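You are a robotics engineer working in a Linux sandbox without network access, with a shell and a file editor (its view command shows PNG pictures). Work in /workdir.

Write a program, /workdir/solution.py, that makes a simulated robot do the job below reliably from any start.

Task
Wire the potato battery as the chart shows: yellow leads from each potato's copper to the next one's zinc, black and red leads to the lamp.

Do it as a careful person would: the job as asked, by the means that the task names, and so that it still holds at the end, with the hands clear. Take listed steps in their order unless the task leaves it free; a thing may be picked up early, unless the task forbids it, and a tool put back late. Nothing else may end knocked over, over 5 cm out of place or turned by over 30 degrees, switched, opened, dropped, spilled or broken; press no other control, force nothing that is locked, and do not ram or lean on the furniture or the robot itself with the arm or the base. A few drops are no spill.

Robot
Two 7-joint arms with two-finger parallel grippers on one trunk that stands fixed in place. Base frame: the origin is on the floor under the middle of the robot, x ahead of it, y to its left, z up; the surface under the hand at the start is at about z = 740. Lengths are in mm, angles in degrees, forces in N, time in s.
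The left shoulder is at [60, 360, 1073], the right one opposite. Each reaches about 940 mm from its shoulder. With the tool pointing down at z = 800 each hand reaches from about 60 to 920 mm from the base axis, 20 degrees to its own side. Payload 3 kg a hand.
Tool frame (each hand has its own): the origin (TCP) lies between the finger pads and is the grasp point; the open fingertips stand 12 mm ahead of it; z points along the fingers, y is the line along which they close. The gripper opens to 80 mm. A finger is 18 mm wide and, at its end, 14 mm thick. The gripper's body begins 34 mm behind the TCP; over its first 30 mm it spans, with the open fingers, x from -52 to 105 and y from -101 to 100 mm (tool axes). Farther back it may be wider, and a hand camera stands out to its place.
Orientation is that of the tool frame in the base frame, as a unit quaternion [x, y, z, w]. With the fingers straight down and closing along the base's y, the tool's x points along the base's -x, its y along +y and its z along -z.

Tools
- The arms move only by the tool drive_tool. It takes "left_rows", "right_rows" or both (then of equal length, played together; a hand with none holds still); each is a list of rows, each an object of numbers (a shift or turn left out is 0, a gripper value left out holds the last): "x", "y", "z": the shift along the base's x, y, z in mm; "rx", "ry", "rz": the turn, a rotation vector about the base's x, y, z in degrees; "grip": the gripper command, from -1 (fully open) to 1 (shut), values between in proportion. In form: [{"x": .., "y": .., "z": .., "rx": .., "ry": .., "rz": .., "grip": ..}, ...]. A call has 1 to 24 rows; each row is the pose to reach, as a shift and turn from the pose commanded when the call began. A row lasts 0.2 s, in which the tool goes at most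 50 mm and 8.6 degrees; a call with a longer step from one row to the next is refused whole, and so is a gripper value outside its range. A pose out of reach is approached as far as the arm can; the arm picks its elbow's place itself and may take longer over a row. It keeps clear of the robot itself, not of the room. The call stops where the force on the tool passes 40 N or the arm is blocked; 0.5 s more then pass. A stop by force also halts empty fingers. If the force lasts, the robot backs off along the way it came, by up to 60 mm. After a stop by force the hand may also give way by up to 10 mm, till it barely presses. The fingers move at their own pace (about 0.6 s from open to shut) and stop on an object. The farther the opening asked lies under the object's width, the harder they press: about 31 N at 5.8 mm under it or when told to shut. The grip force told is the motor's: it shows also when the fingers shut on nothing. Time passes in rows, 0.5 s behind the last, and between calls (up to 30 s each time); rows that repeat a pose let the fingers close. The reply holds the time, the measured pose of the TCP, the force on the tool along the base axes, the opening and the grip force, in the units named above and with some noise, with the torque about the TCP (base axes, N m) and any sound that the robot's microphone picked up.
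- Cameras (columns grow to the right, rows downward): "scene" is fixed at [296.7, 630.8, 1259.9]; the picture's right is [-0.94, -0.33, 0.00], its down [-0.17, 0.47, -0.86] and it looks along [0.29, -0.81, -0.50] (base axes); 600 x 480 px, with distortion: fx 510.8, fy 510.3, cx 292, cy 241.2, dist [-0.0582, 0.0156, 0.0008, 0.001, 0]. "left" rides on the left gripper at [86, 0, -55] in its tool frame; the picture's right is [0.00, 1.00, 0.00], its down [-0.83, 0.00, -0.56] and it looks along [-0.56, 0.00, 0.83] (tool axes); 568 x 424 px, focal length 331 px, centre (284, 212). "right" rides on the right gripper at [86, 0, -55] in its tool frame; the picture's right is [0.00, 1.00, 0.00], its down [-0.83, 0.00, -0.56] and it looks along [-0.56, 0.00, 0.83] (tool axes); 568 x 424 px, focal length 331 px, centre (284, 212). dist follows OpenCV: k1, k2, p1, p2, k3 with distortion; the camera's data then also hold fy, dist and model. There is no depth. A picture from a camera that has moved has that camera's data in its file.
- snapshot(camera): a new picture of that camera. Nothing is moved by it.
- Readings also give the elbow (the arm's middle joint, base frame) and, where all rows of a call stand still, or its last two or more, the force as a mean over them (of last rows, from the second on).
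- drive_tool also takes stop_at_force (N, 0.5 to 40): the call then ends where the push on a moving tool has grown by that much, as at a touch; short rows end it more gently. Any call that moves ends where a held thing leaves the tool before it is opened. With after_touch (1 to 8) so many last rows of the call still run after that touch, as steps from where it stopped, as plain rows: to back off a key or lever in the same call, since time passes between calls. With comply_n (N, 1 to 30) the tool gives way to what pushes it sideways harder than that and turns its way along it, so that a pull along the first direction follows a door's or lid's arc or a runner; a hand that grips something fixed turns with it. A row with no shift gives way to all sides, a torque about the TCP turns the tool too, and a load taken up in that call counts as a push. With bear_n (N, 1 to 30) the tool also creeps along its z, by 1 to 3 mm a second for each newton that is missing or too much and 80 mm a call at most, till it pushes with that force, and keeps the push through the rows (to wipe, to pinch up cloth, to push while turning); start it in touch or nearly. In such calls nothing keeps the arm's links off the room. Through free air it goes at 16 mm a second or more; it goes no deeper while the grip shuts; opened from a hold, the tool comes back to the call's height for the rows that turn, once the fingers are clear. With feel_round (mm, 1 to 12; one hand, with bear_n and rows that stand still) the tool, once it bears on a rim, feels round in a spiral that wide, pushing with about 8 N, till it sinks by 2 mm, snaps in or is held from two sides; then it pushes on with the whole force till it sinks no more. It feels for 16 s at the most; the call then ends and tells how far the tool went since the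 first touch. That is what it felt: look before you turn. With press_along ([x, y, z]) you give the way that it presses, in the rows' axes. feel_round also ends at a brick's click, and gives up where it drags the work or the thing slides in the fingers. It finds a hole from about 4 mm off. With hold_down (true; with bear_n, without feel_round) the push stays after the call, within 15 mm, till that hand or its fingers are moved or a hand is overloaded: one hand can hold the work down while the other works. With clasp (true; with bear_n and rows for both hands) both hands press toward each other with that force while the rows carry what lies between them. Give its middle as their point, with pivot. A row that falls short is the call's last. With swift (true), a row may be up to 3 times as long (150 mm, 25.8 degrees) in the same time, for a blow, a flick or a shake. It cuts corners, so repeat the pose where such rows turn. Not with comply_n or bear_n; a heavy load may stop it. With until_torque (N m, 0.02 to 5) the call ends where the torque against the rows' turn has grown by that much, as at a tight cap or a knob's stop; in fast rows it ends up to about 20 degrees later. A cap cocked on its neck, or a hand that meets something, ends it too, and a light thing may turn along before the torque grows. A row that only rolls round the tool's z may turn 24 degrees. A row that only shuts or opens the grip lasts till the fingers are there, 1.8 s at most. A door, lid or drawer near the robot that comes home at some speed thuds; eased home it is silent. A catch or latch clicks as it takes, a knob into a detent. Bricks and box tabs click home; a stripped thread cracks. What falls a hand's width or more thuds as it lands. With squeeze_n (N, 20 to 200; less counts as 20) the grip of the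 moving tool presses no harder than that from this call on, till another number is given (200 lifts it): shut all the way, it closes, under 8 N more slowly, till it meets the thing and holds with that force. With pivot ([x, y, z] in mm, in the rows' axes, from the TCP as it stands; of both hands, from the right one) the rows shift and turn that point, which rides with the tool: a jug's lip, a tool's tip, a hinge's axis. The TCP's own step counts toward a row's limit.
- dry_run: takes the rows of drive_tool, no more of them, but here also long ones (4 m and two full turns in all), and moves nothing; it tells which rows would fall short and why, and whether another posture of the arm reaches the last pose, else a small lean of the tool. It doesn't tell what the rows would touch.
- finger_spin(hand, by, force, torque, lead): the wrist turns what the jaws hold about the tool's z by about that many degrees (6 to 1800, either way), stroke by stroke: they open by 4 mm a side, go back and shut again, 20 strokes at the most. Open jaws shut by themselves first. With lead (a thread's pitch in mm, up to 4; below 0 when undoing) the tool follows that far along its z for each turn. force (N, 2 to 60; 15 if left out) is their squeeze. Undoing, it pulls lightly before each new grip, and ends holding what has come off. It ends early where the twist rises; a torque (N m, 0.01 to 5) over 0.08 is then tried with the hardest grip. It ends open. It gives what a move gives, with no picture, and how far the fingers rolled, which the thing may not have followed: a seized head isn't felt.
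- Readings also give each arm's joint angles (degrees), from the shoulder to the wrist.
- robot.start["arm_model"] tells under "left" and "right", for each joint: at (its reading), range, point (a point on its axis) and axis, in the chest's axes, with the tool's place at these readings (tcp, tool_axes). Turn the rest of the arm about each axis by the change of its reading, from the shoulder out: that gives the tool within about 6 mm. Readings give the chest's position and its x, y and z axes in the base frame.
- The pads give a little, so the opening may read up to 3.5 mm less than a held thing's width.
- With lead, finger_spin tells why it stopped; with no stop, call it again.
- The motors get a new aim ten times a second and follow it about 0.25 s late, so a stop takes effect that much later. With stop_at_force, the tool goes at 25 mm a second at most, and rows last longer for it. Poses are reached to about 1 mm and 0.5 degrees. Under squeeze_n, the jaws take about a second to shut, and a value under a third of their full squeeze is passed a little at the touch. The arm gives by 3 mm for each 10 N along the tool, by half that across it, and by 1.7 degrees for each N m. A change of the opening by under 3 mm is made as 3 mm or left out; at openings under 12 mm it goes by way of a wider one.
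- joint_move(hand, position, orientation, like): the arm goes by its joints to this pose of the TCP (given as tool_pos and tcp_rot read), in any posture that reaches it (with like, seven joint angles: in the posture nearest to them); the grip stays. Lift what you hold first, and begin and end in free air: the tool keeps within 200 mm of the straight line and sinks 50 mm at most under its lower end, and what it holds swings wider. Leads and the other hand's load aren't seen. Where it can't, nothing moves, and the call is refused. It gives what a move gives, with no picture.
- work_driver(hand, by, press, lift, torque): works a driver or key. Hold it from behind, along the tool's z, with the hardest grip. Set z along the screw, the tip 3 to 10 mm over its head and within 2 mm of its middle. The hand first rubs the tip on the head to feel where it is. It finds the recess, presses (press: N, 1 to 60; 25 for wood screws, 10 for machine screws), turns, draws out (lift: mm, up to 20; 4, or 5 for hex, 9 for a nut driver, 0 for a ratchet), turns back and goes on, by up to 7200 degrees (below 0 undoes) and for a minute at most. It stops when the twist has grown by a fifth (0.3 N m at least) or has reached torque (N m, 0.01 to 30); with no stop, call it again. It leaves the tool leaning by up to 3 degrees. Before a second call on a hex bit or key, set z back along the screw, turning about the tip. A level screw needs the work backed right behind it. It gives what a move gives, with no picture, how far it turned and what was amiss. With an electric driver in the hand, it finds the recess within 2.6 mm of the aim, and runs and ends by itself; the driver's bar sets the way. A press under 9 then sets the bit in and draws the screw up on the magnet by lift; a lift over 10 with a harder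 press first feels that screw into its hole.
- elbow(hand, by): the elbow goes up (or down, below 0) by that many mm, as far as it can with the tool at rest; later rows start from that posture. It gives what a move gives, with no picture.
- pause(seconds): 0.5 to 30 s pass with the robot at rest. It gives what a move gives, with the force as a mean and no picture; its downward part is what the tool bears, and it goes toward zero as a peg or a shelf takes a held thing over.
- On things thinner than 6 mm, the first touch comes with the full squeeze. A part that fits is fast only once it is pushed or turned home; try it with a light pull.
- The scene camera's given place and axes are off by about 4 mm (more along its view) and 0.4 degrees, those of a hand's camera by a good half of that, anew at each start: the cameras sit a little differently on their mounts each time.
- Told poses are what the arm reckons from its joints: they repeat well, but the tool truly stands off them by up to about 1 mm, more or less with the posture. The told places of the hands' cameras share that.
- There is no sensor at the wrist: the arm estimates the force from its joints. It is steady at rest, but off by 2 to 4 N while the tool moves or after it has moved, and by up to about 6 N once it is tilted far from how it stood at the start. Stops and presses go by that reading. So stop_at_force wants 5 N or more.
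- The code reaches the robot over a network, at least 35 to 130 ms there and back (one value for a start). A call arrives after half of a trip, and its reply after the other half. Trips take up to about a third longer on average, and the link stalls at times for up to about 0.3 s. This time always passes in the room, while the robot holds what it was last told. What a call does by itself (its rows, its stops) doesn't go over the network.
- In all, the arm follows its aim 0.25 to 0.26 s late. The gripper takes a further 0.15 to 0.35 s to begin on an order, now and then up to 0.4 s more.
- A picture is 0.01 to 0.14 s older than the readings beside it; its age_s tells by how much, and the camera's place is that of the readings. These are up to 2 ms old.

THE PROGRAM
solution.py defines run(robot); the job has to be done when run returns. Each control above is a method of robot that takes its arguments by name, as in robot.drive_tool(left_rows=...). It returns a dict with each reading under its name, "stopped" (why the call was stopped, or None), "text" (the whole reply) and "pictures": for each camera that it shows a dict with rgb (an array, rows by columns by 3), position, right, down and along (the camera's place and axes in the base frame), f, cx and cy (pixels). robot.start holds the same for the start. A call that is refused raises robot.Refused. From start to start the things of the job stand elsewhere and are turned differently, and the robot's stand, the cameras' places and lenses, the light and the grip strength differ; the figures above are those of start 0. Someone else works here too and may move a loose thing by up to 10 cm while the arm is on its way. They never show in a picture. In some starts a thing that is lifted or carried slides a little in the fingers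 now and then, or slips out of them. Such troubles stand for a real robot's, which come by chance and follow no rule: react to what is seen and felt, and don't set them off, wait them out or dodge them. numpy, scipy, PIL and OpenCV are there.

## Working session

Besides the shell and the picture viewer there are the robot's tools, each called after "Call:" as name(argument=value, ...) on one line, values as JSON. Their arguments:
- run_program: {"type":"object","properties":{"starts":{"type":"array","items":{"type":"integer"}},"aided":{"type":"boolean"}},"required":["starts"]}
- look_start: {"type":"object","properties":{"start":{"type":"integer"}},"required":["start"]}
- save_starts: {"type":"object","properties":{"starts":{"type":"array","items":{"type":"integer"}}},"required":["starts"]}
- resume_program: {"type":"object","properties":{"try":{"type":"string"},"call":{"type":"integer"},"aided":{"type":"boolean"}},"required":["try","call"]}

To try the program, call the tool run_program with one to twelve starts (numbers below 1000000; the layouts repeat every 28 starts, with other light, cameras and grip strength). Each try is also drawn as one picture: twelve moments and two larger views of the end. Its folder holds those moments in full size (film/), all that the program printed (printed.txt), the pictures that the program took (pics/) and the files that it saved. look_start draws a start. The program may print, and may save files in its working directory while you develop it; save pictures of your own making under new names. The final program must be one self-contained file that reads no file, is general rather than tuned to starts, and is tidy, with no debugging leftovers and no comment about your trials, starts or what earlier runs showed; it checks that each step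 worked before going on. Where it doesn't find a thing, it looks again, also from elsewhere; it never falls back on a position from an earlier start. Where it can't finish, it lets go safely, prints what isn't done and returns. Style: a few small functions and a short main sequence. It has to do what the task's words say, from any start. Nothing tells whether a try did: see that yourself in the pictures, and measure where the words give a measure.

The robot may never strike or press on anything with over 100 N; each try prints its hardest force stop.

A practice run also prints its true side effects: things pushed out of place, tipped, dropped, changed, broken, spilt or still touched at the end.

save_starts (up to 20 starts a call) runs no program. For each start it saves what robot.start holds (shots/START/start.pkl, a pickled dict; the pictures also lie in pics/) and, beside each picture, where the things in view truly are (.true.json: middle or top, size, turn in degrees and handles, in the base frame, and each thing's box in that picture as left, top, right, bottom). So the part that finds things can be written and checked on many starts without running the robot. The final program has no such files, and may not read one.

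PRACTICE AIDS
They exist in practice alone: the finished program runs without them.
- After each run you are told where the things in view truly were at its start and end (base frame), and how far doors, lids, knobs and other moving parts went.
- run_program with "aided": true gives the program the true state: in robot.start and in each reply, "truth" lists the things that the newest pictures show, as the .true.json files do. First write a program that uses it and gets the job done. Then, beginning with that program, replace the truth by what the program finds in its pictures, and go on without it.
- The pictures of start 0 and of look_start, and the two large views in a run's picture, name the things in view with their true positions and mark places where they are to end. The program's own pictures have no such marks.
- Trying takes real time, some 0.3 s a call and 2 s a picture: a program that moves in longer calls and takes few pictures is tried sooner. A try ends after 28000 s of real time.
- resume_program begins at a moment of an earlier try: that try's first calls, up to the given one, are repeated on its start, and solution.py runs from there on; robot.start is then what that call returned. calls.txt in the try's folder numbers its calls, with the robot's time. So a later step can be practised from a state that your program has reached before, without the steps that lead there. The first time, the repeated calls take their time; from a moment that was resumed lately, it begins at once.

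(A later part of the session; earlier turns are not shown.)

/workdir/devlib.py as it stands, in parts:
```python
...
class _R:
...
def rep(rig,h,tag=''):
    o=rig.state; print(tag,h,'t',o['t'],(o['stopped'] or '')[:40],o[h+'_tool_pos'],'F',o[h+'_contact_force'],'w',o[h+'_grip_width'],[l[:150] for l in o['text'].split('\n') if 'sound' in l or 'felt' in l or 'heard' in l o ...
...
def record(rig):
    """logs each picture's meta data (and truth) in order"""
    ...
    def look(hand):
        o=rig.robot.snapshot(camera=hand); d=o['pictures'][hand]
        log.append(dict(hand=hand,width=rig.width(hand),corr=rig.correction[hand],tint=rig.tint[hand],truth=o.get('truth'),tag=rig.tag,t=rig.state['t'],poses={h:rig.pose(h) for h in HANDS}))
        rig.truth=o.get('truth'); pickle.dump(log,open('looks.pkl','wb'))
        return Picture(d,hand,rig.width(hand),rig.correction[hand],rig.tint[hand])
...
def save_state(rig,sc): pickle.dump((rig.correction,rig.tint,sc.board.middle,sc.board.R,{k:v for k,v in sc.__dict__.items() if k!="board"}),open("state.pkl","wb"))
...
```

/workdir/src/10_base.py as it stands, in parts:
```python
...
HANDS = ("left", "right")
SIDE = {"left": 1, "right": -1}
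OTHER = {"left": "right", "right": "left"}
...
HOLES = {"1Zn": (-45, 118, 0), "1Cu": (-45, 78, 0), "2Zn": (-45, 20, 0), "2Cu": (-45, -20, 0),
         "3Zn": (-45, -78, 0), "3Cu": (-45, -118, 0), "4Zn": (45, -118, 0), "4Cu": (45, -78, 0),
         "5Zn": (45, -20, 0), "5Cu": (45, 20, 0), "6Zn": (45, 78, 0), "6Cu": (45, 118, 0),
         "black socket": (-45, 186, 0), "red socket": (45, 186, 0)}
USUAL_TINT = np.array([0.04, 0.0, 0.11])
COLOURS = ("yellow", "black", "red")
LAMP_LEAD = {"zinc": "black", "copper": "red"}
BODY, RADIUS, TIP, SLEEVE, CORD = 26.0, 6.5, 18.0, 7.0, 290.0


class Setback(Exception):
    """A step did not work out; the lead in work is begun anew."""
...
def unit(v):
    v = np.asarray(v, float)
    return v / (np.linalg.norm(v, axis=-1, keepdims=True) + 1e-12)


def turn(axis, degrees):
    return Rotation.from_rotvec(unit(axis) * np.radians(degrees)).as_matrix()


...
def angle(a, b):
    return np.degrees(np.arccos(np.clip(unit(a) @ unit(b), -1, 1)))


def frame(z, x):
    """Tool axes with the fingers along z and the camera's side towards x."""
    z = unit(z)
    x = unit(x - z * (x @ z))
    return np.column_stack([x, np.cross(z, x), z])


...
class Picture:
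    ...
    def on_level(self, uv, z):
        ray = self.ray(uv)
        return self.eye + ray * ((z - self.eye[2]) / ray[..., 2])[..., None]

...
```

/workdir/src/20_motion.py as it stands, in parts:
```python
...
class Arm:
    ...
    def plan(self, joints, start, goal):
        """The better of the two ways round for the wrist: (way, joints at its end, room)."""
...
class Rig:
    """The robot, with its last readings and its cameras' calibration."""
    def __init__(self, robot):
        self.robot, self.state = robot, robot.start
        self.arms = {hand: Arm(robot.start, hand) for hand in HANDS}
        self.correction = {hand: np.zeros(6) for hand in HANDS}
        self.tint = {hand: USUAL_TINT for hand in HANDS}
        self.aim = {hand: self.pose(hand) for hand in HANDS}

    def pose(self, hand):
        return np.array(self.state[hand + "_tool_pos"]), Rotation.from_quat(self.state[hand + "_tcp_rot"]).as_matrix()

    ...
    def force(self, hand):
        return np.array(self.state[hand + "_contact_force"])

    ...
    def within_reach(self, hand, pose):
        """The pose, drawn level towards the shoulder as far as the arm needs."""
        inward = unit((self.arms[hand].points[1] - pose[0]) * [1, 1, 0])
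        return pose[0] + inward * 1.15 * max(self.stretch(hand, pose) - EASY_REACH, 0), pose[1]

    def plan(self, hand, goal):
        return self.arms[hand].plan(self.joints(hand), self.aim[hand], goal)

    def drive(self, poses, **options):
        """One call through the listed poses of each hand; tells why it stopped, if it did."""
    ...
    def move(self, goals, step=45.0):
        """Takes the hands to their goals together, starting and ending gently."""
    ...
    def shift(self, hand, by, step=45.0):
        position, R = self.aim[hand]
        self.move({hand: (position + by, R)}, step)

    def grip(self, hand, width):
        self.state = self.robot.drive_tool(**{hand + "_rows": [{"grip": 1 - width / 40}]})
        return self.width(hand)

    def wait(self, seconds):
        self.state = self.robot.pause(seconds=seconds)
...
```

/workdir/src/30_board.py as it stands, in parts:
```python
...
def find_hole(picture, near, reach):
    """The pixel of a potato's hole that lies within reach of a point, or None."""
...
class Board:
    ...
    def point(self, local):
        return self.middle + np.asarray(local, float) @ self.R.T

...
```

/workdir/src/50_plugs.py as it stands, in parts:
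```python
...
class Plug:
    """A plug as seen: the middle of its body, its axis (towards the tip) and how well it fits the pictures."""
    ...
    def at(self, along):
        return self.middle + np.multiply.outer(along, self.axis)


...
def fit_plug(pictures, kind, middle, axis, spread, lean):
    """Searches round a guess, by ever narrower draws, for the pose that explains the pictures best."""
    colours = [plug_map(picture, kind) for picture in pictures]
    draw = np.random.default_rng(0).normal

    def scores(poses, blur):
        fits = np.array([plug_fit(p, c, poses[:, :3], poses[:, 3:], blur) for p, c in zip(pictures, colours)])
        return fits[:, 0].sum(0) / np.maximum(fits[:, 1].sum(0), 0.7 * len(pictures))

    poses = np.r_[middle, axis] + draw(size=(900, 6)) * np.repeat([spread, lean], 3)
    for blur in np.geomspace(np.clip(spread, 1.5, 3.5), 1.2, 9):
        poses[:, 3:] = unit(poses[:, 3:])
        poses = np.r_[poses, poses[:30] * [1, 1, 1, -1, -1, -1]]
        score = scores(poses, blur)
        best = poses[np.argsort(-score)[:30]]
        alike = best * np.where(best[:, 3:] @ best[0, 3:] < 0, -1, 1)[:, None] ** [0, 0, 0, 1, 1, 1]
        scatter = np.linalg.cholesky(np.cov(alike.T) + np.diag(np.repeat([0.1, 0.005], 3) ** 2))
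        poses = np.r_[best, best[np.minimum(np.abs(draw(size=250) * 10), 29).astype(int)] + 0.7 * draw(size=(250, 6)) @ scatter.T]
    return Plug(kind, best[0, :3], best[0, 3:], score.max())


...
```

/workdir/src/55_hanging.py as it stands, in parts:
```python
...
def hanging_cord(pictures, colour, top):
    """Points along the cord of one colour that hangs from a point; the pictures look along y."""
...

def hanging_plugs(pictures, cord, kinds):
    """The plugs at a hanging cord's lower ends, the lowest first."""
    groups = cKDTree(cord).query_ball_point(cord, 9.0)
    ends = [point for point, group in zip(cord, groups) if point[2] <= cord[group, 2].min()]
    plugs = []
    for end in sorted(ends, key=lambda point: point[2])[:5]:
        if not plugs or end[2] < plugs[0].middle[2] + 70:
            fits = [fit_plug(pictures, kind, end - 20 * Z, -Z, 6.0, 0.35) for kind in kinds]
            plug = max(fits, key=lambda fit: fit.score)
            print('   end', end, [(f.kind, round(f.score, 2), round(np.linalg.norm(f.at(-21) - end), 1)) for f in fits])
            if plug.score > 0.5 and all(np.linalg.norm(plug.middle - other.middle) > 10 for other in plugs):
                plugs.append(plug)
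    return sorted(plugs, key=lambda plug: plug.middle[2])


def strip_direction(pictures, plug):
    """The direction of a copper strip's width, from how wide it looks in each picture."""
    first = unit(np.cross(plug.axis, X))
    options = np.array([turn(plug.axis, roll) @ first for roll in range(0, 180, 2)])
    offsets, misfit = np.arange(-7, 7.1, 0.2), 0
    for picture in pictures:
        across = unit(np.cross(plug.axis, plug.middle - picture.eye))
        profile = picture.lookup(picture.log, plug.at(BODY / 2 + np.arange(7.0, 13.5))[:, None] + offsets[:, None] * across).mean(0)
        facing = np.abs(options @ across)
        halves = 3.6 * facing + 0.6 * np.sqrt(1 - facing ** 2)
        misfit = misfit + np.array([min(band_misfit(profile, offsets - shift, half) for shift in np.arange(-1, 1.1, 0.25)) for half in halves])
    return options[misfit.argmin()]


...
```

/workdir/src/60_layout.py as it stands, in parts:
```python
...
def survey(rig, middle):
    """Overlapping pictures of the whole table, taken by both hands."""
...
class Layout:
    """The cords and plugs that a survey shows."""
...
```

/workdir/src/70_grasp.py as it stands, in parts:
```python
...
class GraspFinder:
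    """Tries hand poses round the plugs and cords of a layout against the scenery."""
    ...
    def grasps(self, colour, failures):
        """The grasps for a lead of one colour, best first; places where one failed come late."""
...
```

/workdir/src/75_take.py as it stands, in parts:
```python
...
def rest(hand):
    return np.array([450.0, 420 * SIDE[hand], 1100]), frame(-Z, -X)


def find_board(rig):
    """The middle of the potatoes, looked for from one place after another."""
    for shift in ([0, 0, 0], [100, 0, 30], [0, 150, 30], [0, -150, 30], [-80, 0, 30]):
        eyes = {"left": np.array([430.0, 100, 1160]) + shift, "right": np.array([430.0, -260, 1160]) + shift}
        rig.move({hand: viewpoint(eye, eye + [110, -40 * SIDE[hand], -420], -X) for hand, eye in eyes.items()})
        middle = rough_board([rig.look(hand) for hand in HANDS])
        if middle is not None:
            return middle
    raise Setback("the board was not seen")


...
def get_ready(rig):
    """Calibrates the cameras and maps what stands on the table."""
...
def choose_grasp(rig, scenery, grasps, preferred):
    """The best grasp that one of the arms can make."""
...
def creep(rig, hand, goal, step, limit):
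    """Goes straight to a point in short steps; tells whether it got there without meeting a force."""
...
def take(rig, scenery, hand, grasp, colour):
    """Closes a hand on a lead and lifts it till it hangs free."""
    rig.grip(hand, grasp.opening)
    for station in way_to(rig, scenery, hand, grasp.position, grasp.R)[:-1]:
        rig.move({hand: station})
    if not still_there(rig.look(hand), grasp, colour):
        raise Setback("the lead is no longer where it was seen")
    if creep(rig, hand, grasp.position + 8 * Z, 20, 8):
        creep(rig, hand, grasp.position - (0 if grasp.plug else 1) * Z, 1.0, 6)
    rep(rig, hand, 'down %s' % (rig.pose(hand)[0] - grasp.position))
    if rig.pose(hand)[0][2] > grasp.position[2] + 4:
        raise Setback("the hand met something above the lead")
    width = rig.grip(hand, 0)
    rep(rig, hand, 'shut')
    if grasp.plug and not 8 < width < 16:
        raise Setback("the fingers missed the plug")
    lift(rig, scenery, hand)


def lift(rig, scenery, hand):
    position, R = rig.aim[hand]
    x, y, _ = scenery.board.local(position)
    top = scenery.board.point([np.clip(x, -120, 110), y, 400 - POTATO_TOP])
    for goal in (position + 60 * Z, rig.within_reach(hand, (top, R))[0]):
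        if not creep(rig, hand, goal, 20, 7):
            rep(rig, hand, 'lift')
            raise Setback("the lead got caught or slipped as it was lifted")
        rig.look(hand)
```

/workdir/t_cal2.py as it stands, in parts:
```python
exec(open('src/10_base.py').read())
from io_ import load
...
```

View /workdir/view/a.png

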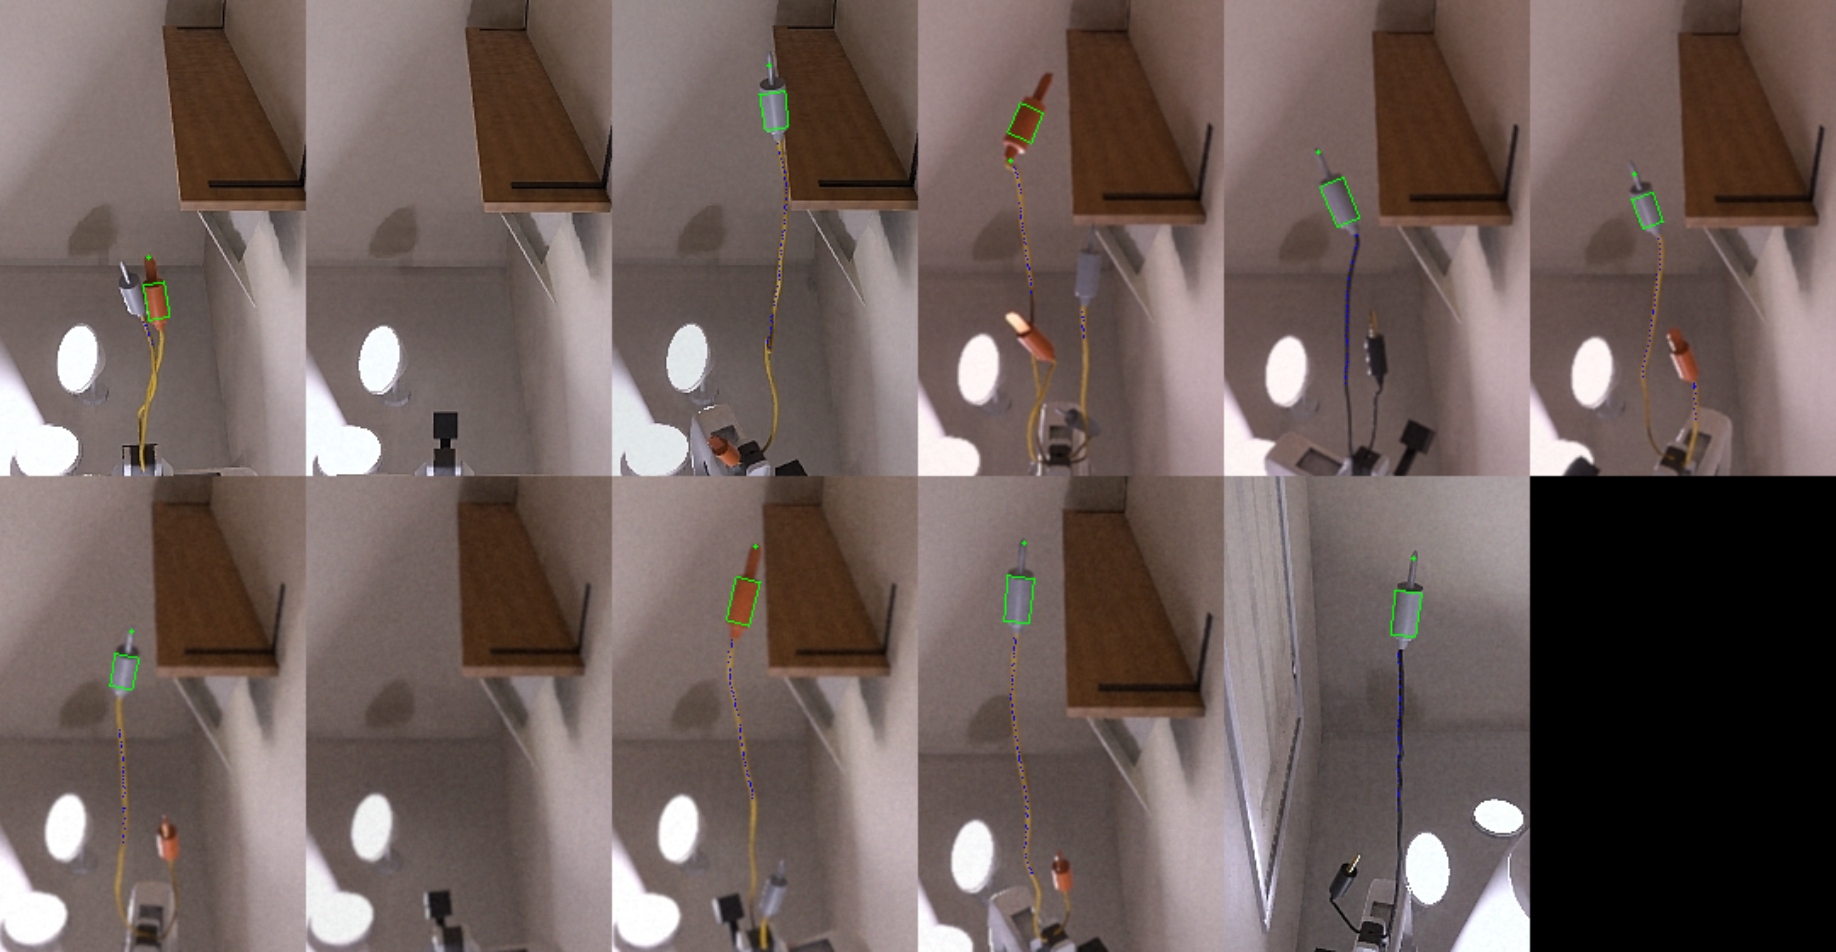

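```bash
cd /workdir && python3 - <<'E'
s=open('src/50_plugs.py').read()
s=s.replace('''        poses = np.r_[poses, poses[:30] * [1, 1, 1, -1, -1, -1]]
''','''        poses = np.r_[poses, poses[:30] * [1, 1, 1, -1, -1, -1]]
        poses = poses[poses[:, 3:] @ axis >= 0]
''')
open('src/50_plugs.py','w').write(s)
s=open('src/55_hanging.py').read()
a=s.index('def hanging_plugs'); b=s.index('def strip_direction')
s=s[:a]+'''def hanging_plugs(pictures, cord, kinds):
    """The plugs at a hanging cord's lower ends, the lowest first."""
    ends = [point for point, group in zip(cord, cKDTree(cord).query_ball_point(cord, 9.0)) if point[2] <= cord[group, 2].min()]
    plugs = []
    for end, kind in itertools.product(sorted(ends, key=lambda point: point[2])[:5], kinds):
        plug = fit_plug(pictures, kind, end - 20 * Z, -Z, 6.0, 0.35)
        if plug.score > 0.62:
            plugs.append(plug)
    distinct = [plug for plug in plugs if all(np.linalg.norm(plug.middle - other.middle) > 10 or other.score <= plug.score for other in plugs)]
    return sorted(distinct, key=lambda plug: plug.middle[2])


'''+s[b:]
open('src/55_hanging.py','w').write(s)
s=open('src/10_base.py').read()
s=s.replace('''USUAL_TINT =''','''LEADS = [("yellow", {"copper": f"{n}Cu", "zinc": f"{n + 1}Zn"}) for n in range(1, 6)]
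LEADS += [("black", {"zinc": "1Zn", "black": "black socket"}), ("red", {"copper": "6Cu", "red": "red socket"})]
USUAL_TINT =''')
s=s.replace('''BODY, RADIUS, TIP, SLEEVE, CORD = 26.0, 6.5, 18.0, 7.0, 290.0
''','''BODY, RADIUS, TIP, SLEEVE, CORD = 26.0, 6.5, 18.0, 7.0, 290.0
GRIP_APART, V_PITCH = 22.5, 50.0
''')
open('src/10_base.py','w').write(s)
s=open('src/20_motion.py').read()
s=s.replace('''        self.aim = {hand: self.pose(hand) for hand in HANDS}

''','''        self.aim = {hand: self.pose(hand) for hand in HANDS}
        self.shut = dict.fromkeys(HANDS, False)

''')
s=s.replace('''        return self.width(hand)

    def wait''','''        self.shut[hand] = width == 0
        return self.width(hand)

    def has_plug(self, hand):
        return 9.5 < self.width(hand) < 14.5

    def wait''')
open('src/20_motion.py','w').write(s)
s=open('src/75_take.py').read()
a=s.index('    if creep(rig, hand, grasp.position + 8'); b=s.index('def lift(')
s=s[:a]+'''    if creep(rig, hand, grasp.position + 8 * Z, 20, 8):
        creep(rig, hand, grasp.position - (0 if grasp.plug else 0.7) * Z, 1.0, 18)
    rep(rig, hand, 'down %s' % (rig.pose(hand)[0] - grasp.position))
    if rig.state["stopped"]:
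        raise Setback("the hand met something above the lead")
    width = rig.grip(hand, 0)
    if grasp.plug and not 8 < width < 16:
        raise Setback("the fingers missed the plug")
    lift(rig, scenery, hand)


'''+s[b:]
s=s.replace('''        rig.look(hand)
''','') if False else s
open('src/75_take.py','w').write(s)
E
cat > src/80_pass.py <<'E'


# ---------------------------------------------------------------- passing a lead between the hands

def hang_point(scenery, hand):
    return np.array([np.clip(scenery.board.middle[0] + 40, 510, 580), 70 * SIDE[hand], scenery.table + 590])


def sideways(hand, pitch=0.0):
    """Tool axes that point at the other hand's side, pitched down, with the camera underneath."""
    return turn(X, SIDE[hand] * pitch) @ frame(-SIDE[hand] * Y, -Z)


def upright(hand, scenery):
    """Tool axes for plugging in: fingers down, the camera on the far side from the other hand."""
    return scenery.board.R @ frame(-Z, SIDE[hand] * Y)


def hold_up(rig, scenery, hand, R=None):
    """Lets the lead in a hand hang free over the middle of the table."""
    position, now = rig.aim[hand]
    R = turn(np.cross(now[:, 2], -Z) + 1e-9 * X, angle(now[:, 2], -Z)) @ now if R is None else R
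    if position[2] < scenery.table + 480:
        rig.move({hand: rig.within_reach(hand, (np.r_[position[:2], scenery.table + 500], R))}, 30)
    rig.move({hand: (hang_point(scenery, hand), R)}, 30)


def look_across(rig, hand, target, back, spread):
    """Three pictures of what hangs at a target, from side by side."""
    pictures = []
    for aside in (0, -spread, spread):
        rig.move({hand: (target + back * SIDE[hand] * Y + aside * X, sideways(hand))})
        pictures.append(rig.look(hand))
    return pictures


def find_hanging(rig, hand, colour, kinds):
    """The lowest plug of the lead that hangs from the other hand."""
    top = rig.aim[OTHER[hand]][0]
    for below, back in ((290, 220), (230, 170)):
        pictures = look_across(rig, hand, top - below * Z, back, 70)
        plugs = hanging_plugs(pictures, hanging_cord(pictures, colour, top), kinds)
        print('  hang', [(p.kind, round(float(p.score), 2), (p.middle - top).round().tolist(), round(angle(p.axis, -Z))) for p in plugs])
        if plugs:
            drops = [top[2] - plug.middle[2] for plug in plugs] + [0]
            if drops[0] < 140 or drops[1] > max(min(drops[0] - 20, CORD + 80 - drops[0]), 80):
                raise Setback("no plug hangs clear of the rest")
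            return plugs[0]
    raise Setback("no plug was seen hanging")


def best_spin(rig, hand, plug, strip):
    """How far the other hand should turn the hanging plug for an easy grasp, with a strip edge-on."""
    def cost(spin):
        R = frame(turn(Z, spin) @ plug.axis, -SIDE[hand] * Y)
        askew = 0 if strip is None else np.degrees(np.arcsin(abs(turn(Z, spin) @ strip @ R[:, 1])))
        rise, roll = np.degrees(np.arcsin([R[2, 0], abs(R[2, 1])]))
        return 2 * max(askew - 6, 0) + max(rise - 12, 0) + 0.5 * max(roll - 20, 0) + 0.1 * abs(spin)

    holder = OTHER[hand]
    position, R = rig.aim[holder]
    spins = sorted(range(-180, 180, 5), key=cost)
    return next((spin for spin in spins if rig.plan(holder, (position, turn(Z, spin) @ R))[2] > 6), 0)


def present(rig, hand, plug):
    """Has the hanging plug turned to suit the hand; returns it as seen from close by, with the way to come at it."""
    holder = OTHER[hand]
    for tries_left in (3, 2, 1, 0):
        pictures = look_across(rig, hand, plug.middle, 75, 45)
        plug = fit_plug(pictures, plug.kind, plug.middle, unit(plug.axis - 0.5 * Z), 4.0, 0.3)
        if plug.score < 0.55:
            raise Setback("the hanging plug was lost from sight")
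        strip = strip_direction(pictures, plug) if plug.kind == "copper" else None
        spin = best_spin(rig, hand, plug, strip)
        print('  near', plug.kind, round(float(plug.score), 2), plug.middle, plug.axis, strip, spin)
        if abs(spin) < 15 or not tries_left:
            break
        top, R = rig.aim[holder]
        rig.move({hand: (np.r_[top[:2], plug.middle[2]] + 130 * SIDE[hand] * Y, sideways(hand))})
        rig.move({holder: (top, turn(Z, spin) @ R)})
        plug = Plug(plug.kind, top + turn(Z, spin) @ (plug.middle - top), turn(Z, spin) @ plug.axis)
    ahead = -SIDE[hand] * Y
    if strip is not None and abs(strip @ ahead) > 0.6:
        ahead = strip * np.sign(strip @ ahead)
    return plug, frame(ahead - plug.axis * (ahead @ plug.axis), plug.axis)


def catch(rig, hand, colour, kinds):
    """Takes the lowest hanging plug from the side, at its shoulder; returns its kind."""
    for _ in range(3):
        rig.grip(hand, 80)
        plug, R = present(rig, hand, find_hanging(rig, hand, colour, kinds))
        shoulder = plug.at(BODY / 2 - 1)
        rig.move({hand: (shoulder - 60 * R[:, 2], R)})
        rig.grip(hand, 32)
        rig.move({hand: (shoulder, R)}, 15)
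        rig.grip(hand, 0)
        rep(rig, hand, '  caught')
        rig.look(hand)
        if rig.has_plug(hand):
            return plug.kind
        rig.grip(hand, 40)
        rig.move({hand: (shoulder - 80 * R[:, 2], R)})
    raise Setback("the hanging plug could not be caught")


def swing_round(rig, hand, height, offset, other_R):
    """The hand that has caught a plug tips over and goes to a height, while the other comes round to an offset from it."""
    holder = OTHER[hand]
    position, above = rig.aim[hand][0], rig.aim[holder][0] - rig.aim[hand][0]
    spans = np.linalg.norm(above), np.linalg.norm(offset)
    halfway = unit(unit(above) + unit(offset)) * min(0.8 * spans[0], spans[1])
    for part, apart in ((0.25, (halfway + 0.8 * above) * 0.55), (0.55, halfway), (1, offset)):
        station = position + part * (height - position[2]) * Z
        rig.move({hand: (station, sideways(hand, V_PITCH * part)), holder: (station + apart, other_R)}, 30)
        if not rig.has_plug(hand):
            raise Setback("the plug slipped from the fingers")


def take_over(rig, scenery, hand):
    """The other hand lowers its end of the lead, lets go and draws back."""
    holder = OTHER[hand]
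    span = 0.78 * np.linalg.norm(rig.aim[holder][0] - rig.aim[hand][0])
    apart = np.clip(span, 135, 175)
    swing_round(rig, hand, scenery.table + 520, apart * SIDE[holder] * Y - np.sqrt(max(span ** 2 - apart ** 2, 0)) * Z, rig.aim[holder][1])
    rig.grip(holder, 50)
    rig.shift(holder, (260 - apart) * SIDE[holder] * Y + 50 * Z)


def hand_over(rig, hand):
    """Takes the plug from the other hand, from behind and along its axis."""
    giver = OTHER[hand]
    position, held = rig.pose(giver)
    R = frame(held[:, 0], -held[:, 2])
    goal = position - GRIP_APART * R[:, 2]
    rig.move({hand: (goal - 150 * R[:, 2], R)})
    rig.grip(hand, 36)
    rig.move({hand: (goal - 50 * R[:, 2], R)})
    rig.look(hand)
    rig.move({hand: (goal, R)}, 10)
    rig.grip(hand, 0)
    rep(rig, hand, '  over')
    if not rig.has_plug(hand):
        rig.grip(hand, 36)
        rig.move({hand: (goal - 150 * R[:, 2], R)}, 20)
        raise Setback("the plug could not be handed over")
    rig.grip(giver, 36)
    rig.shift(giver, 20 * R[:, 2] - 70 * held[:, 2], 20)
    rig.look(giver)
    rig.shift(giver, 190 * SIDE[giver] * Y)
E
cat > src/85_insert.py <<'E'


# ---------------------------------------------------------------- plugging in

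def tip_in_hand(picture, pose, kind):
    return np.array([0, 0, GRIP_APART + TIP])


def sight(rig, hand, kind, hole):
    """The hand's position at which the held plug's tip just touches the middle of the hole."""
    picture = rig.look(hand)
    pixel = find_hole(picture, hole, 4)
    seen = hole if pixel is None else picture.on_level(pixel, hole[2])
    tip = tip_in_hand(picture, rig.pose(hand), kind)
    print('  sight', None if pixel is None else seen - hole, tip)
    return seen - rig.pose(hand)[1] @ tip + rig.aim[hand][0] - rig.pose(hand)[0]


def enters(rig, hand, touch, R):
    """Presses the tip lightly down from where it touches; tells whether it sinks in."""
    rig.move({hand: (touch + 4 * Z, R)}, 8)
    free, level = rig.force(hand), rig.pose(hand)[0][2] - 4
    for depths in ((-2, 0, 2, 4, 6), (8,), (10,), (12,)):
        rig.drive({hand: [(touch - depth * Z, R) for depth in depths + depths[-1:]]})
        sunk, push = level - rig.pose(hand)[0][2], (rig.force(hand) - free)[2]
        print('   probe', depths[-1], round(sunk, 1), (rig.force(hand) - free).round(1))
        if sunk > 5 or push > 12:
            break
    return sunk > 3


def push_home(rig, hand, limit, steps):
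    """Pushes straight down, giving way sideways; tells whether the plug was heard to snap in."""
    for _ in range(steps):
        position, R = rig.aim[hand]
        rig.drive({hand: [(position + 0.15 * rig.force(hand) * [1, 1, 0] - 2 * Z, R)] * 2})
        snapped = "snap" in rig.state["text"]
        if snapped or rig.force(hand)[2] > limit:
            break
    rep(rig, hand, '   push')
    rig.move({hand: (rig.pose(hand)[0], R)})
    return snapped


def press_sleeve(rig, hand, hole):
    """Sets the fingertips round the sleeve and presses on the plug's back."""
    R = rig.aim[hand][1]
    rig.grip(hand, 22)
    rig.move({hand: (np.r_[rig.aim[hand][0][:2], hole[2] + BODY + 24], R)}, 10)
    rig.grip(hand, 8)
    return push_home(rig, hand, 34, 14)


def plug_in(rig, hand, kind, hole):
    """Pushes the plug that a hand holds just above a hole into it, lets go and rises."""
    R = rig.aim[hand][1]
    for ahead, aside, spin in ((0, 0, 0), (0, 0, 0), (2, 0, 0), (-2, 0, 0), (0, 0, 18), (0, 0, -18), (0, 1.5, 0), (0, -1.5, 0), (4, 0, 0), (-4, 0, 0)):
        if not rig.has_plug(hand):
            raise Setback("the plug slipped from the fingers")
        touch = sight(rig, hand, kind, hole) + R @ [ahead, aside, 0]
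        if enters(rig, hand, touch, turn(Z, spin) @ R):
            break
        rig.move({hand: (touch + 15 * Z, R)}, 8)
    else:
        raise Setback("the plug did not enter its hole")
    if not push_home(rig, hand, 23, 14):
        press_sleeve(rig, hand, hole)
    rig.grip(hand, 24)
    rig.shift(hand, 70 * Z, 20)
    rig.look(hand)


def carry_to(rig, scenery, hand, hole, partner=None):
    """Brings the held plug to just above a hole; the partner hand keeps its offset."""
    R = upright(hand, scenery)
    for rise, step in ((130, 35), (15, 20)):
        goals = {hand: (hole + (GRIP_APART + TIP + rise) * Z, R)}
        if partner:
            goals[partner] = rig.within_reach(partner, (goals[hand][0] + 150 * SIDE[partner] * Y + 130 * Z, sideways(partner, V_PITCH)))
        rig.move(goals, step)
E
cat > src/95_main.py <<'E'


# ---------------------------------------------------------------- one lead

def wire(rig, scenery, lead, holder, inserter):
    """Plugs in both ends of the lead that the holder has lifted."""
    colour, names = lead
    holes = {kind: scenery.board.point(HOLES[name]) for kind, name in names.items()}
    helper = OTHER[inserter]
    while True:
        hold_up(rig, scenery, holder)
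        holder = OTHER[holder]
        first = catch(rig, holder, colour, list(holes))
        take_over(rig, scenery, holder)
        if holder == helper:
            break
    hand_over(rig, inserter)
    hold_up(rig, scenery, inserter, upright(inserter, scenery))
    second = catch(rig, helper, colour, [kind for kind in holes if kind != first])
    swing_round(rig, helper, scenery.table + 380, 150 * SIDE[inserter] * Y - 130 * Z, upright(inserter, scenery))
    carry_to(rig, scenery, inserter, holes[first], helper)
    plug_in(rig, inserter, first, holes[first])
    rig.shift(inserter, 130 * Z + 20 * SIDE[inserter] * Y)
    hand_over(rig, inserter)
    carry_to(rig, scenery, inserter, holes[second])
    plug_in(rig, inserter, second, holes[second])
E
cat > solution.py <<'E'
import sys; sys.path.insert(0,'/workdir')
from devlib import *
def run(robot):
    rig=Rig(robot); record(rig); rig.tag='ready'; sc=get_ready(rig); save_state(rig,sc); print('board',sc.board.middle,rig.state['t']); fails=[]; seated=[]
    for n,lead in enumerate(LEADS[:2]):
        colour=lead[0]
        rig.move({h:rest(h) for h in HANDS}); rig.tag='survey%d'%n; L=Layout(survey(rig,sc.board.middle),sc); rig.move({h:rest(h) for h in HANDS})
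        G=GraspFinder(L,seated).grasps(colour,fails)
        for g in G: g.cost+=100*(g.plug is None)
        g,H=choose_grasp(rig,sc,G,'right'); fails.append(g.target); print('grasp',H,g.plug and g.plug.kind,g.target,round(g.cost),g.R[:,2],rig.state['t']); rig.tag='lead%d'%n
        take(rig,sc,H,g,colour); wire(rig,sc,lead,H,'right'); seated+=[sc.board.point(HOLES[n]) for n in lead[1].values()]
        rig.shift('right',150*Z); rig.grip('right',80); rig.grip('left',80)
E
```

```text
(no output)
```

Call:
run_program(starts=[0,20,7], aided=true)

```text
start 0: the program crashed; ended at 605 s after 473 calls; force stops 0; side effects: pb lead yellow02 b is still touched; pb lead yellow02 is still touched; picture: runs/018_start0/film.png
truly, at the start (base frame, mm): black lead middle [454.0, 121.0, 748.0]; black lamp plug middle [465.0, 39.0, 746.0], turned -12.0 degrees; zinc nail plug middle [514.0, 225.0, 746.0], turned 71.0 degrees; red lead middle [550.0, 76.0, 746.0]; red lamp plug middle [630.0, 88.0, 746.0], turned 73.0 degrees; copper strip plug middle [473.0, 96.0, 746.0], turned 88.0 degrees; yellow lead middle [716.0, 210.0, 746.0]; copper strip plug middle [654.0, 167.0, 746.0], turned 6.0 degrees; zinc nail plug middle [690.0, 181.0, 746.0], turned -176.0 degrees; yellow lead middle [424.0, -277.0, 753.0]; copper strip plug middle [430.0, -364.0, 746.0], turned 142.0 degrees; zinc nail plug middle [432.0, -193.0, 747.0], turned -157.0 degrees; yellow lead middle [451.0, -207.0, 755.0]; copper strip plug middle [468.0, -159.0, 746.0], turned 104.0 degrees; zinc nail plug middle [419.0, -246.0, 746.0], turned -113.0 degrees; yellow lead middle [596.0, -464.0, 755.0]
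truly, at the end (base frame, mm): black lead middle [453.0, 121.0, 748.0]; black lamp plug middle [465.0, 39.0, 746.0], turned -12.0 degrees; zinc nail plug middle [514.0, 225.0, 746.0], turned 71.0 degrees; red lead middle [550.0, 76.0, 746.0]; copper strip plug middle [473.0, 96.0, 746.0], turned 88.0 degrees; yellow lead middle [516.0, -215.0, 808.0]; copper strip plug middle [549.0, -205.0, 794.0], turned 16.0 degrees; zinc nail plug middle [562.0, -241.0, 828.0], turned 43.0 degrees; yellow lead middle [424.0, -277.0, 753.0]; copper strip plug middle [430.0, -364.0, 746.0], turned 142.0 degrees; zinc nail plug middle [432.0, -193.0, 747.0], turned -157.0 degrees; yellow lead middle [451.0, -207.0, 755.0]; copper strip plug middle [468.0, -159.0, 746.0], turned 104.0 degrees; zinc nail plug middle [419.0, -246.0, 746.0], turned -113.0 degrees; yellow lead middle [563.0, -74.0, 812.0]; copper strip plug middle [560.0, -94.0, 795.0], turned 91.0 degrees
1] 5
  caught left t 429.8  [556.2, -37.5, 995.2] F [1.0, -0.9, 1.7] w 11.8 []
  over right t 451.5  [557.0, -54.6, 1272.9] F [-3.4, -4.2, -0.1] w 12.7 []
  hang [('zinc', 0.99, [-0.0, 18.0, -297.0], 17)]
  near zinc 0.9 [ 579.62  -52.64 1033.99] [ 0.03 -0.28 -0.96] None 35
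  near zinc 0.89 [ 579.68  -52.22 1033.6 ] [ 0.03 -0.31 -0.95] None 40
  near zinc 0.73 [ 564.38  -63.76 1034.31] [ 0.31  0.34 -0.89] None 0
  caught left t 493.6  [568.5, -59.0, 1023.5] F [0.5, -0.1, 1.5] w 12.0 []
  sight [0.52 0.13 0.  ] [ 0.   0.  40.5]
   probe 6 4.9 [ 1.2 -0.1  3.1]
   probe 8 4.9 [-0.4 -0.8  7.6]
   probe 10 4.9 [-2.1 -1.3 11.8]
   probe 12 4.9 [-3.3 -2.  16.5]
   push right t 511.6  [561.8, -193.1, 823.1] F [-2.6, -2.8, 24.1] w 12.7 []
   push right t 528.8  [562.5, -196.5, 812.3] F [-3.1, -1.3, 5.3] w 7.4 []
  over right t 545.5  [560.8, -59.3, 987.1] F [-0.3, -4.0, -2.7] w 12.0 []
  sight [0.6  0.39 0.  ] [ 0.   0.  40.5]
   probe 6 0.5 [-3.4 -3.2 14.2]
  sight [0.71 0.57 0.  ] [ 0.   0.  40.5]
   probe 6 0.5 [-0.1 -3.8 11. ]
   probe 8 0.7 [-0.9 -4.8 15.3]
  sight [0.63 0.39 0.  ] [ 0.   0.  40.5]
   probe 6 0.4 [-1.9 -1.5 14.8]
  sight [0.69 0.47 0.  ] [ 0.   0.  40.5]
   probe 6 0.5 [-5.6 -3.2 13.5]
  sight [0.63 0.37 0.  ] [ 0.   0.  40.5]
   probe 6 0.6 [-1.6 -3.5 13.9]
  sight [0.5  0.45 0.  ] [ 0.   0.  40.5]
   probe 6 0.7 [-2.1 -4.1 10.8]
   probe 8 0.8 [-3.2 -4.8 15.3]
  sight [0.84 0.17 0.  ] [ 0.   0.  40.5]
   probe 6 0.5 [-4.1 -1.3 12.2]
  sight [0.81 0.36 0.  ] [ 0.   0.  40.5]
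   probe 6 0.4 [-5.1 -1.9 13.5]
  sight [0.87 0.29 0.  ] [ 0.   0.  40.5]
   probe 6 0.0 [-4.6 -3.4 11.6]
   probe 8 0.2 [-5.6 -4.7 15.5]
  sight [0.7  0.31 0.  ] [ 0.   0.  40.5]
   probe 6 1.4 [-3.8 -0.2 12.3]
Traceback (most recent call last):
  File "solution.py", line 11, in run
    take(rig,sc,H,g,colour); wire(rig,sc,lead,H,'right'); seated+=[sc.board.point(HOLES[n]) for n in lead[1].values()]
                             ~~~~^^^^^^^^^^^^^^^^^^^^^^^
  File "/workdir/src/95_main.py", line 26, in wire
    plug_in(rig, inserter, second, holes[second])
    ~~~~~~~^^^^^^^^^^^^^^^^^^^^^^^^^^^^^^^^^^^^^^
  File "/workdir/src/85_insert.py", line 65, in plug_in
    raise Setback("the plug did not enter its hole")
devlib.Setback: the plug did not enter its hole

start 20: the program crashed; ended at 301 s after 230 calls; force stops 0; side effects: pb lead yellow02 a is still touched; pb lead yellow02 b is still touched; picture: runs/018_start20/film.png
truly, at the start (base frame, mm): black lead middle [363.0, -62.0, 745.0]; black lamp plug middle [365.0, -84.0, 746.0], turned -17.0 degrees; zinc nail plug middle [324.0, -52.0, 746.0], turned 165.0 degrees; red lead middle [583.0, 110.0, 767.0]; red lamp plug middle [647.0, 46.0, 746.0], turned -28.0 degrees; copper strip plug middle [507.0, 65.0, 775.0], turned -94.0 degrees; yellow lead middle [384.0, 35.0, 758.0]; copper strip plug middle [333.0, 21.0, 746.0], turned 167.0 degrees; zinc nail plug middle [402.0, 15.0, 746.0], turned -95.0 degrees; yellow lead middle [405.0, -442.0, 765.0]; copper strip plug middle [311.0, -462.0, 746.0], turned 172.0 degrees; zinc nail plug middle [529.0, -397.0, 746.0], turned 84.0 degrees; yellow lead middle [352.0, -286.0, 751.0]; copper strip plug middle [325.0, -199.0, 746.0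], turned -144.0 degrees; zinc nail plug middle [351.0, -296.0, 748.0], turned 38.0 degrees; yellow lead middle [697.0, -481.0, 755.0]
truly, at the end (base frame, mm): black lead middle [363.0, -62.0, 745.0]; black lamp plug middle [365.0, -84.0, 746.0], turned -17.0 degrees; zinc nail plug middle [324.0, -52.0, 747.0], turned 165.0 degrees; red lamp plug middle [647.0, 46.0, 746.0], turned -28.0 degrees; copper strip plug middle [507.0, 65.0, 775.0], turned -94.0 degrees; yellow lead middle [481.0, -106.0, 908.0]; copper strip plug middle [460.0, -57.0, 977.0], turned -100.0 degrees; zinc nail plug middle [461.0, -203.0, 827.0], turned 111.0 degrees; yellow lead middle [405.0, -442.0, 765.0]; copper strip plug middle [311.0, -462.0, 746.0], turned 172.0 degrees; yellow lead middle [352.0, -286.0, 751.0]; copper strip plug middle [325.0, -199.0, 746.0], turned -144.0 degrees; zinc nail plug middle [351.0, -296.0, 748.0], turned 38.0 degrees; yellow lead middle [697.0, -481.0, 755.0]; copper strip plug middle [715.0, -428.0, 746.0], turned 35.0 degrees; zinc nail plug middle [702.0, -496.0, 746.0], turned 71.0 degrees
board [ 505.47 -222.78  786.9 ] 63.0
grasp right copper [331.9   15.24 745.9 ] 2 [ 0.  0. -1.] 104.9
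down [ 0.8  -0.44  0.3 ] right t 124.0  [332.7, 14.8, 752.5] F [0.8, 0.4, 2.2] w 21.2 []
  hang [('zinc', 0.89, [1.0, -33.0, -323.0], 12)]
  near zinc 0.8 [ 547.11 -105.   1006.84] [-0.22 -0.1  -0.97] None 0
  caught left t 165.8  [544.5, -105.7, 995.8] F [-1.0, 0.6, 2.5] w 11.9 []
  over right t 186.4  [544.4, -123.0, 1274.5] F [1.8, 1.3, 0.3] w 12.2 []
  hang [('copper', 0.88, [10.0, 9.0, -301.0], 31)]
  near copper 0.73 [ 555.59  -61.61 1029.15] [ 0.35  0.35 -0.87] [-0.93  0.26 -0.27] 95
  near copper 0.58 [ 537.56  -60.29 1026.72] [-0.25  0.44 -0.86] [-0.82 -0.57 -0.05] 50
  near copper 0.71 [ 533.01  -72.77 1028.26] [-0.45  0.09 -0.89] [-0.64  0.66  0.4 ] -45
  near copper 0.79 [ 532.72  -73.92 1029.13] [-0.45  0.1  -0.89] [-0.57  0.73  0.37] -40
  caught left t 243.2  [527.6, -72.7, 1018.9] F [-1.6, -0.4, 1.9] w 11.9 []
  sight [0.11 0.48 0.  ] [ 0.   0.  40.5]
   probe 6 -1.9 [-1.4 -0.2 20.7]
  sight [0.18 0.49 0.  ] [ 0.   0.  40.5]
   probe 6 -1.5 [-6.8  1.6 20.8]
  sight [0.11 0.64 0.  ] [ 0.   0.  40.5]
   probe 6 -1.4 [-5.1 -1.9 18. ]
  sight [0.16 0.17 0.  ] [ 0.   0.  40.5]
   probe 6 -2.0 [-3.3  1.3 21.6]
  sight [-0.27  0.52  0.  ] [ 0.   0.  40.5]
   probe 6 -1.4 [-7.1 -2.7 16.9]
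  sight [ 0.   -0.02  0.  ] [ 0.   0.  40.5]
   probe 6 -0.9 [-4.1  2.5 17.7]
  sight None [ 0.   0.  40.5]
   probe 6 0.1 [-5.1  0.1 15.9]
  sight [-0.06  0.44  0.  ] [ 0.   0.  40.5]
   probe 6 0.2 [-3.  -0.5 15.6]
  sight None [ 0.   0.  40.5]
   probe 6 0.9 [-5.3 -2.7 13.8]
  sight None [ 0.   0.  40.5]
   probe 6 0.6 [-1.4  0.7 12.2]
Traceback (most recent call last):
  File "solution.py", line 11, in run
    take(rig,sc,H,g,colour); wire(rig,sc,lead,H,'right'); seated+=[sc.board.point(HOLES[n]) for n in lead[1].values()]
                             ~~~~^^^^^^^^^^^^^^^^^^^^^^^
  File "/workdir/src/95_main.py", line 22, in wire
    plug_in(rig, inserter, first, holes[first])
    ~~~~~~~^^^^^^^^^^^^^^^^^^^^^^^^^^^^^^^^^^^^
  File "/workdir/src/85_insert.py", line 65, in plug_in
    raise Setback("the plug did not enter its hole")
devlib.Setback: the plug did not enter its hole

start 7: the program crashed; ended at 570 s after 425 calls; force stops 0; side effects: pb lead yellow23 b is still touched; picture: runs/018_start7/film.png
truly, at the start (base frame, mm): black lead middle [399.0, 199.0, 751.0]; black lamp plug middle [383.0, 175.0, 746.0], turned -103.0 degrees; zinc nail plug middle [427.0, 167.0, 746.0], turned -34.0 degrees; red lead middle [534.0, 205.0, 749.0]; red lamp plug middle [479.0, 172.0, 746.0], turned 64.0 degrees; copper strip plug middle [517.0, 169.0, 746.0], turned -128.0 degrees; yellow lead middle [656.0, 143.0, 750.0]; copper strip plug middle [597.0, 159.0, 746.0], turned 151.0 degrees; zinc nail plug middle [677.0, 113.0, 746.0], turned -144.0 degrees; yellow lead middle [390.0, -415.0, 766.0]; copper strip plug middle [371.0, -453.0, 746.0], turned -99.0 degrees; zinc nail plug middle [354.0, -344.0, 746.0], turned 101.0 degrees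; yellow lead middle [402.0, -312.0, 771.0]; copper strip plug middle [357.0, -276.0, 746.0], turned -21.0 degrees; zinc nail plug middle [378.0, -340.0, 755.0], turned -29.0 degrees; yellow lead middle [456.0, -268.0, 774.0]
truly, at the end (base frame, mm): black lead middle [399.0, 199.0, 751.0]; black lamp plug middle [383.0, 175.0, 746.0], turned -103.0 degrees; zinc nail plug middle [427.0, 167.0, 746.0], turned -34.0 degrees; red lead middle [534.0, 205.0, 749.0]; yellow lead middle [656.0, 143.0, 750.0]; zinc nail plug middle [677.0, 113.0, 746.0], turned -144.0 degrees; yellow lead middle [383.0, -399.0, 767.0]; copper strip plug middle [371.0, -453.0, 746.0], turned -99.0 degrees; zinc nail plug middle [342.0, -338.0, 747.0], turned 123.0 degrees; yellow lead middle [451.0, -87.0, 801.0]; copper strip plug middle [437.0, -98.0, 797.0], turned 73.0 degrees; zinc nail plug middle [486.0, -145.0, 774.0], turned 175.0 degrees; yellow lead middle [447.0, -278.0, 773.0]; copper strip plug middle [481.0, -349.0, 747.0], turned -109.0 degrees; zinc nail plug middle [365.0, -196.0, 747.0], turned -149.0 degrees; yellow lead middle [540.0, -71.0, 1208.0]
   probe 8 2.5 [-4.1  1.2 15.8]
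  sight None [ 0.   0.  40.5]
   probe 6 3.2 [-1.2  0.1  8.4]
   probe 8 3.4 [-2.4  0.4 13.2]
   push right t 314.8  [460.0, -137.5, 799.4] F [-0.4, -0.6, 17.1] w 12.0 []
   push right t 333.8  [460.7, -137.7, 811.9] F [0.5, -1.0, 7.7] w 7.7 []
  over right t 352.1  [459.4, -19.1, 987.1] F [-1.1, -1.2, 0.9] w 12.0 []
  sight None [ 0.   0.  40.5]
   probe 6 0.9 [-3.5 -2.2 13.9]
  sight None [ 0.   0.  40.5]
   probe 6 1.7 [-2.4  0.5  7.4]
   probe 8 3.9 [-1.9  0.5  6.8]
   probe 10 7.0 [-2.1  0.1  6. ]
   push right t 383.7  [459.8, -93.8, 808.9] F [-3.9, -1.3, 24.5] w 12.0 ['heard: snap']
grasp right copper [ 556.68 -433.55  746.49] 96 [ 0.  0. -1.] 434.2
down [ 0.12 -0.05  1.61] right t 454.3  [556.8, -433.6, 754.4] F [-0.1, 0.9, 5.3] w 21.1 []
  hang [('zinc', 0.88, [-27.0, 19.0, -329.0], 22)]
  near zinc 0.87 [ 517.01  -49.97 1000.5 ] [ 0.18  0.27 -0.95] None 0
  caught left t 497.3  [519.4, -47.3, 988.8] F [-0.3, 1.6, -0.1] w 12.0 []
  over right t 520.9  [519.7, -64.8, 1273.0] F [1.9, -0.3, 1.0] w 12.2 []
  hang [('copper', 1.02, [-1.0, 6.0, -297.0], 13)]
  near copper 0.85 [ 542.54  -63.47 1032.89] [ 0.18 -0.05 -0.98] [-0.66 -0.75 -0.09] 40
  near copper 0.86 [ 542.49  -63.34 1032.88] [ 0.18 -0.02 -0.98] [-0.71 -0.7  -0.11] 45
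  near copper 0.86 [ 542.43  -63.06 1032.78] [ 0.18 -0.03 -0.98] [-0.71 -0.7  -0.1 ] 40
  near copper 0.84 [ 542.55  -62.82 1032.4 ] [ 0.17 -0.   -0.99] [-0.73 -0.67 -0.12] -130
Traceback (most recent call last):
  File "solution.py", line 11, in run
    take(rig,sc,H,g,colour); wire(rig,sc,lead,H,'right'); seated+=[sc.board.point(HOLES[n]) for n in lead[1].values()]
                             ~~~~^^^^^^^^^^^^^^^^^^^^^^^
  File "/workdir/src/95_main.py", line 19, in wire
    second = catch(rig, helper, colour, [kind for kind in holes if kind != first])
  File "/workdir/src/80_pass.py", line 95, in catch
    rig.move({hand: (shoulder - 60 * R[:, 2], R)})
    ~~~~~~~~^^^^^^^^^^^^^^^^^^^^^^^^^^^^^^^^^^^^^^
  File "/workdir/src/20_motion.py", line 124, in move
    raise Setback(f"a move fell short ({stopped or 'out of reach'})")
devlib.Setback: a move fell short (stopped in row 8 (left hand): the arm was blocked (hand on something outside); the commanded pose is now the measured one)
```

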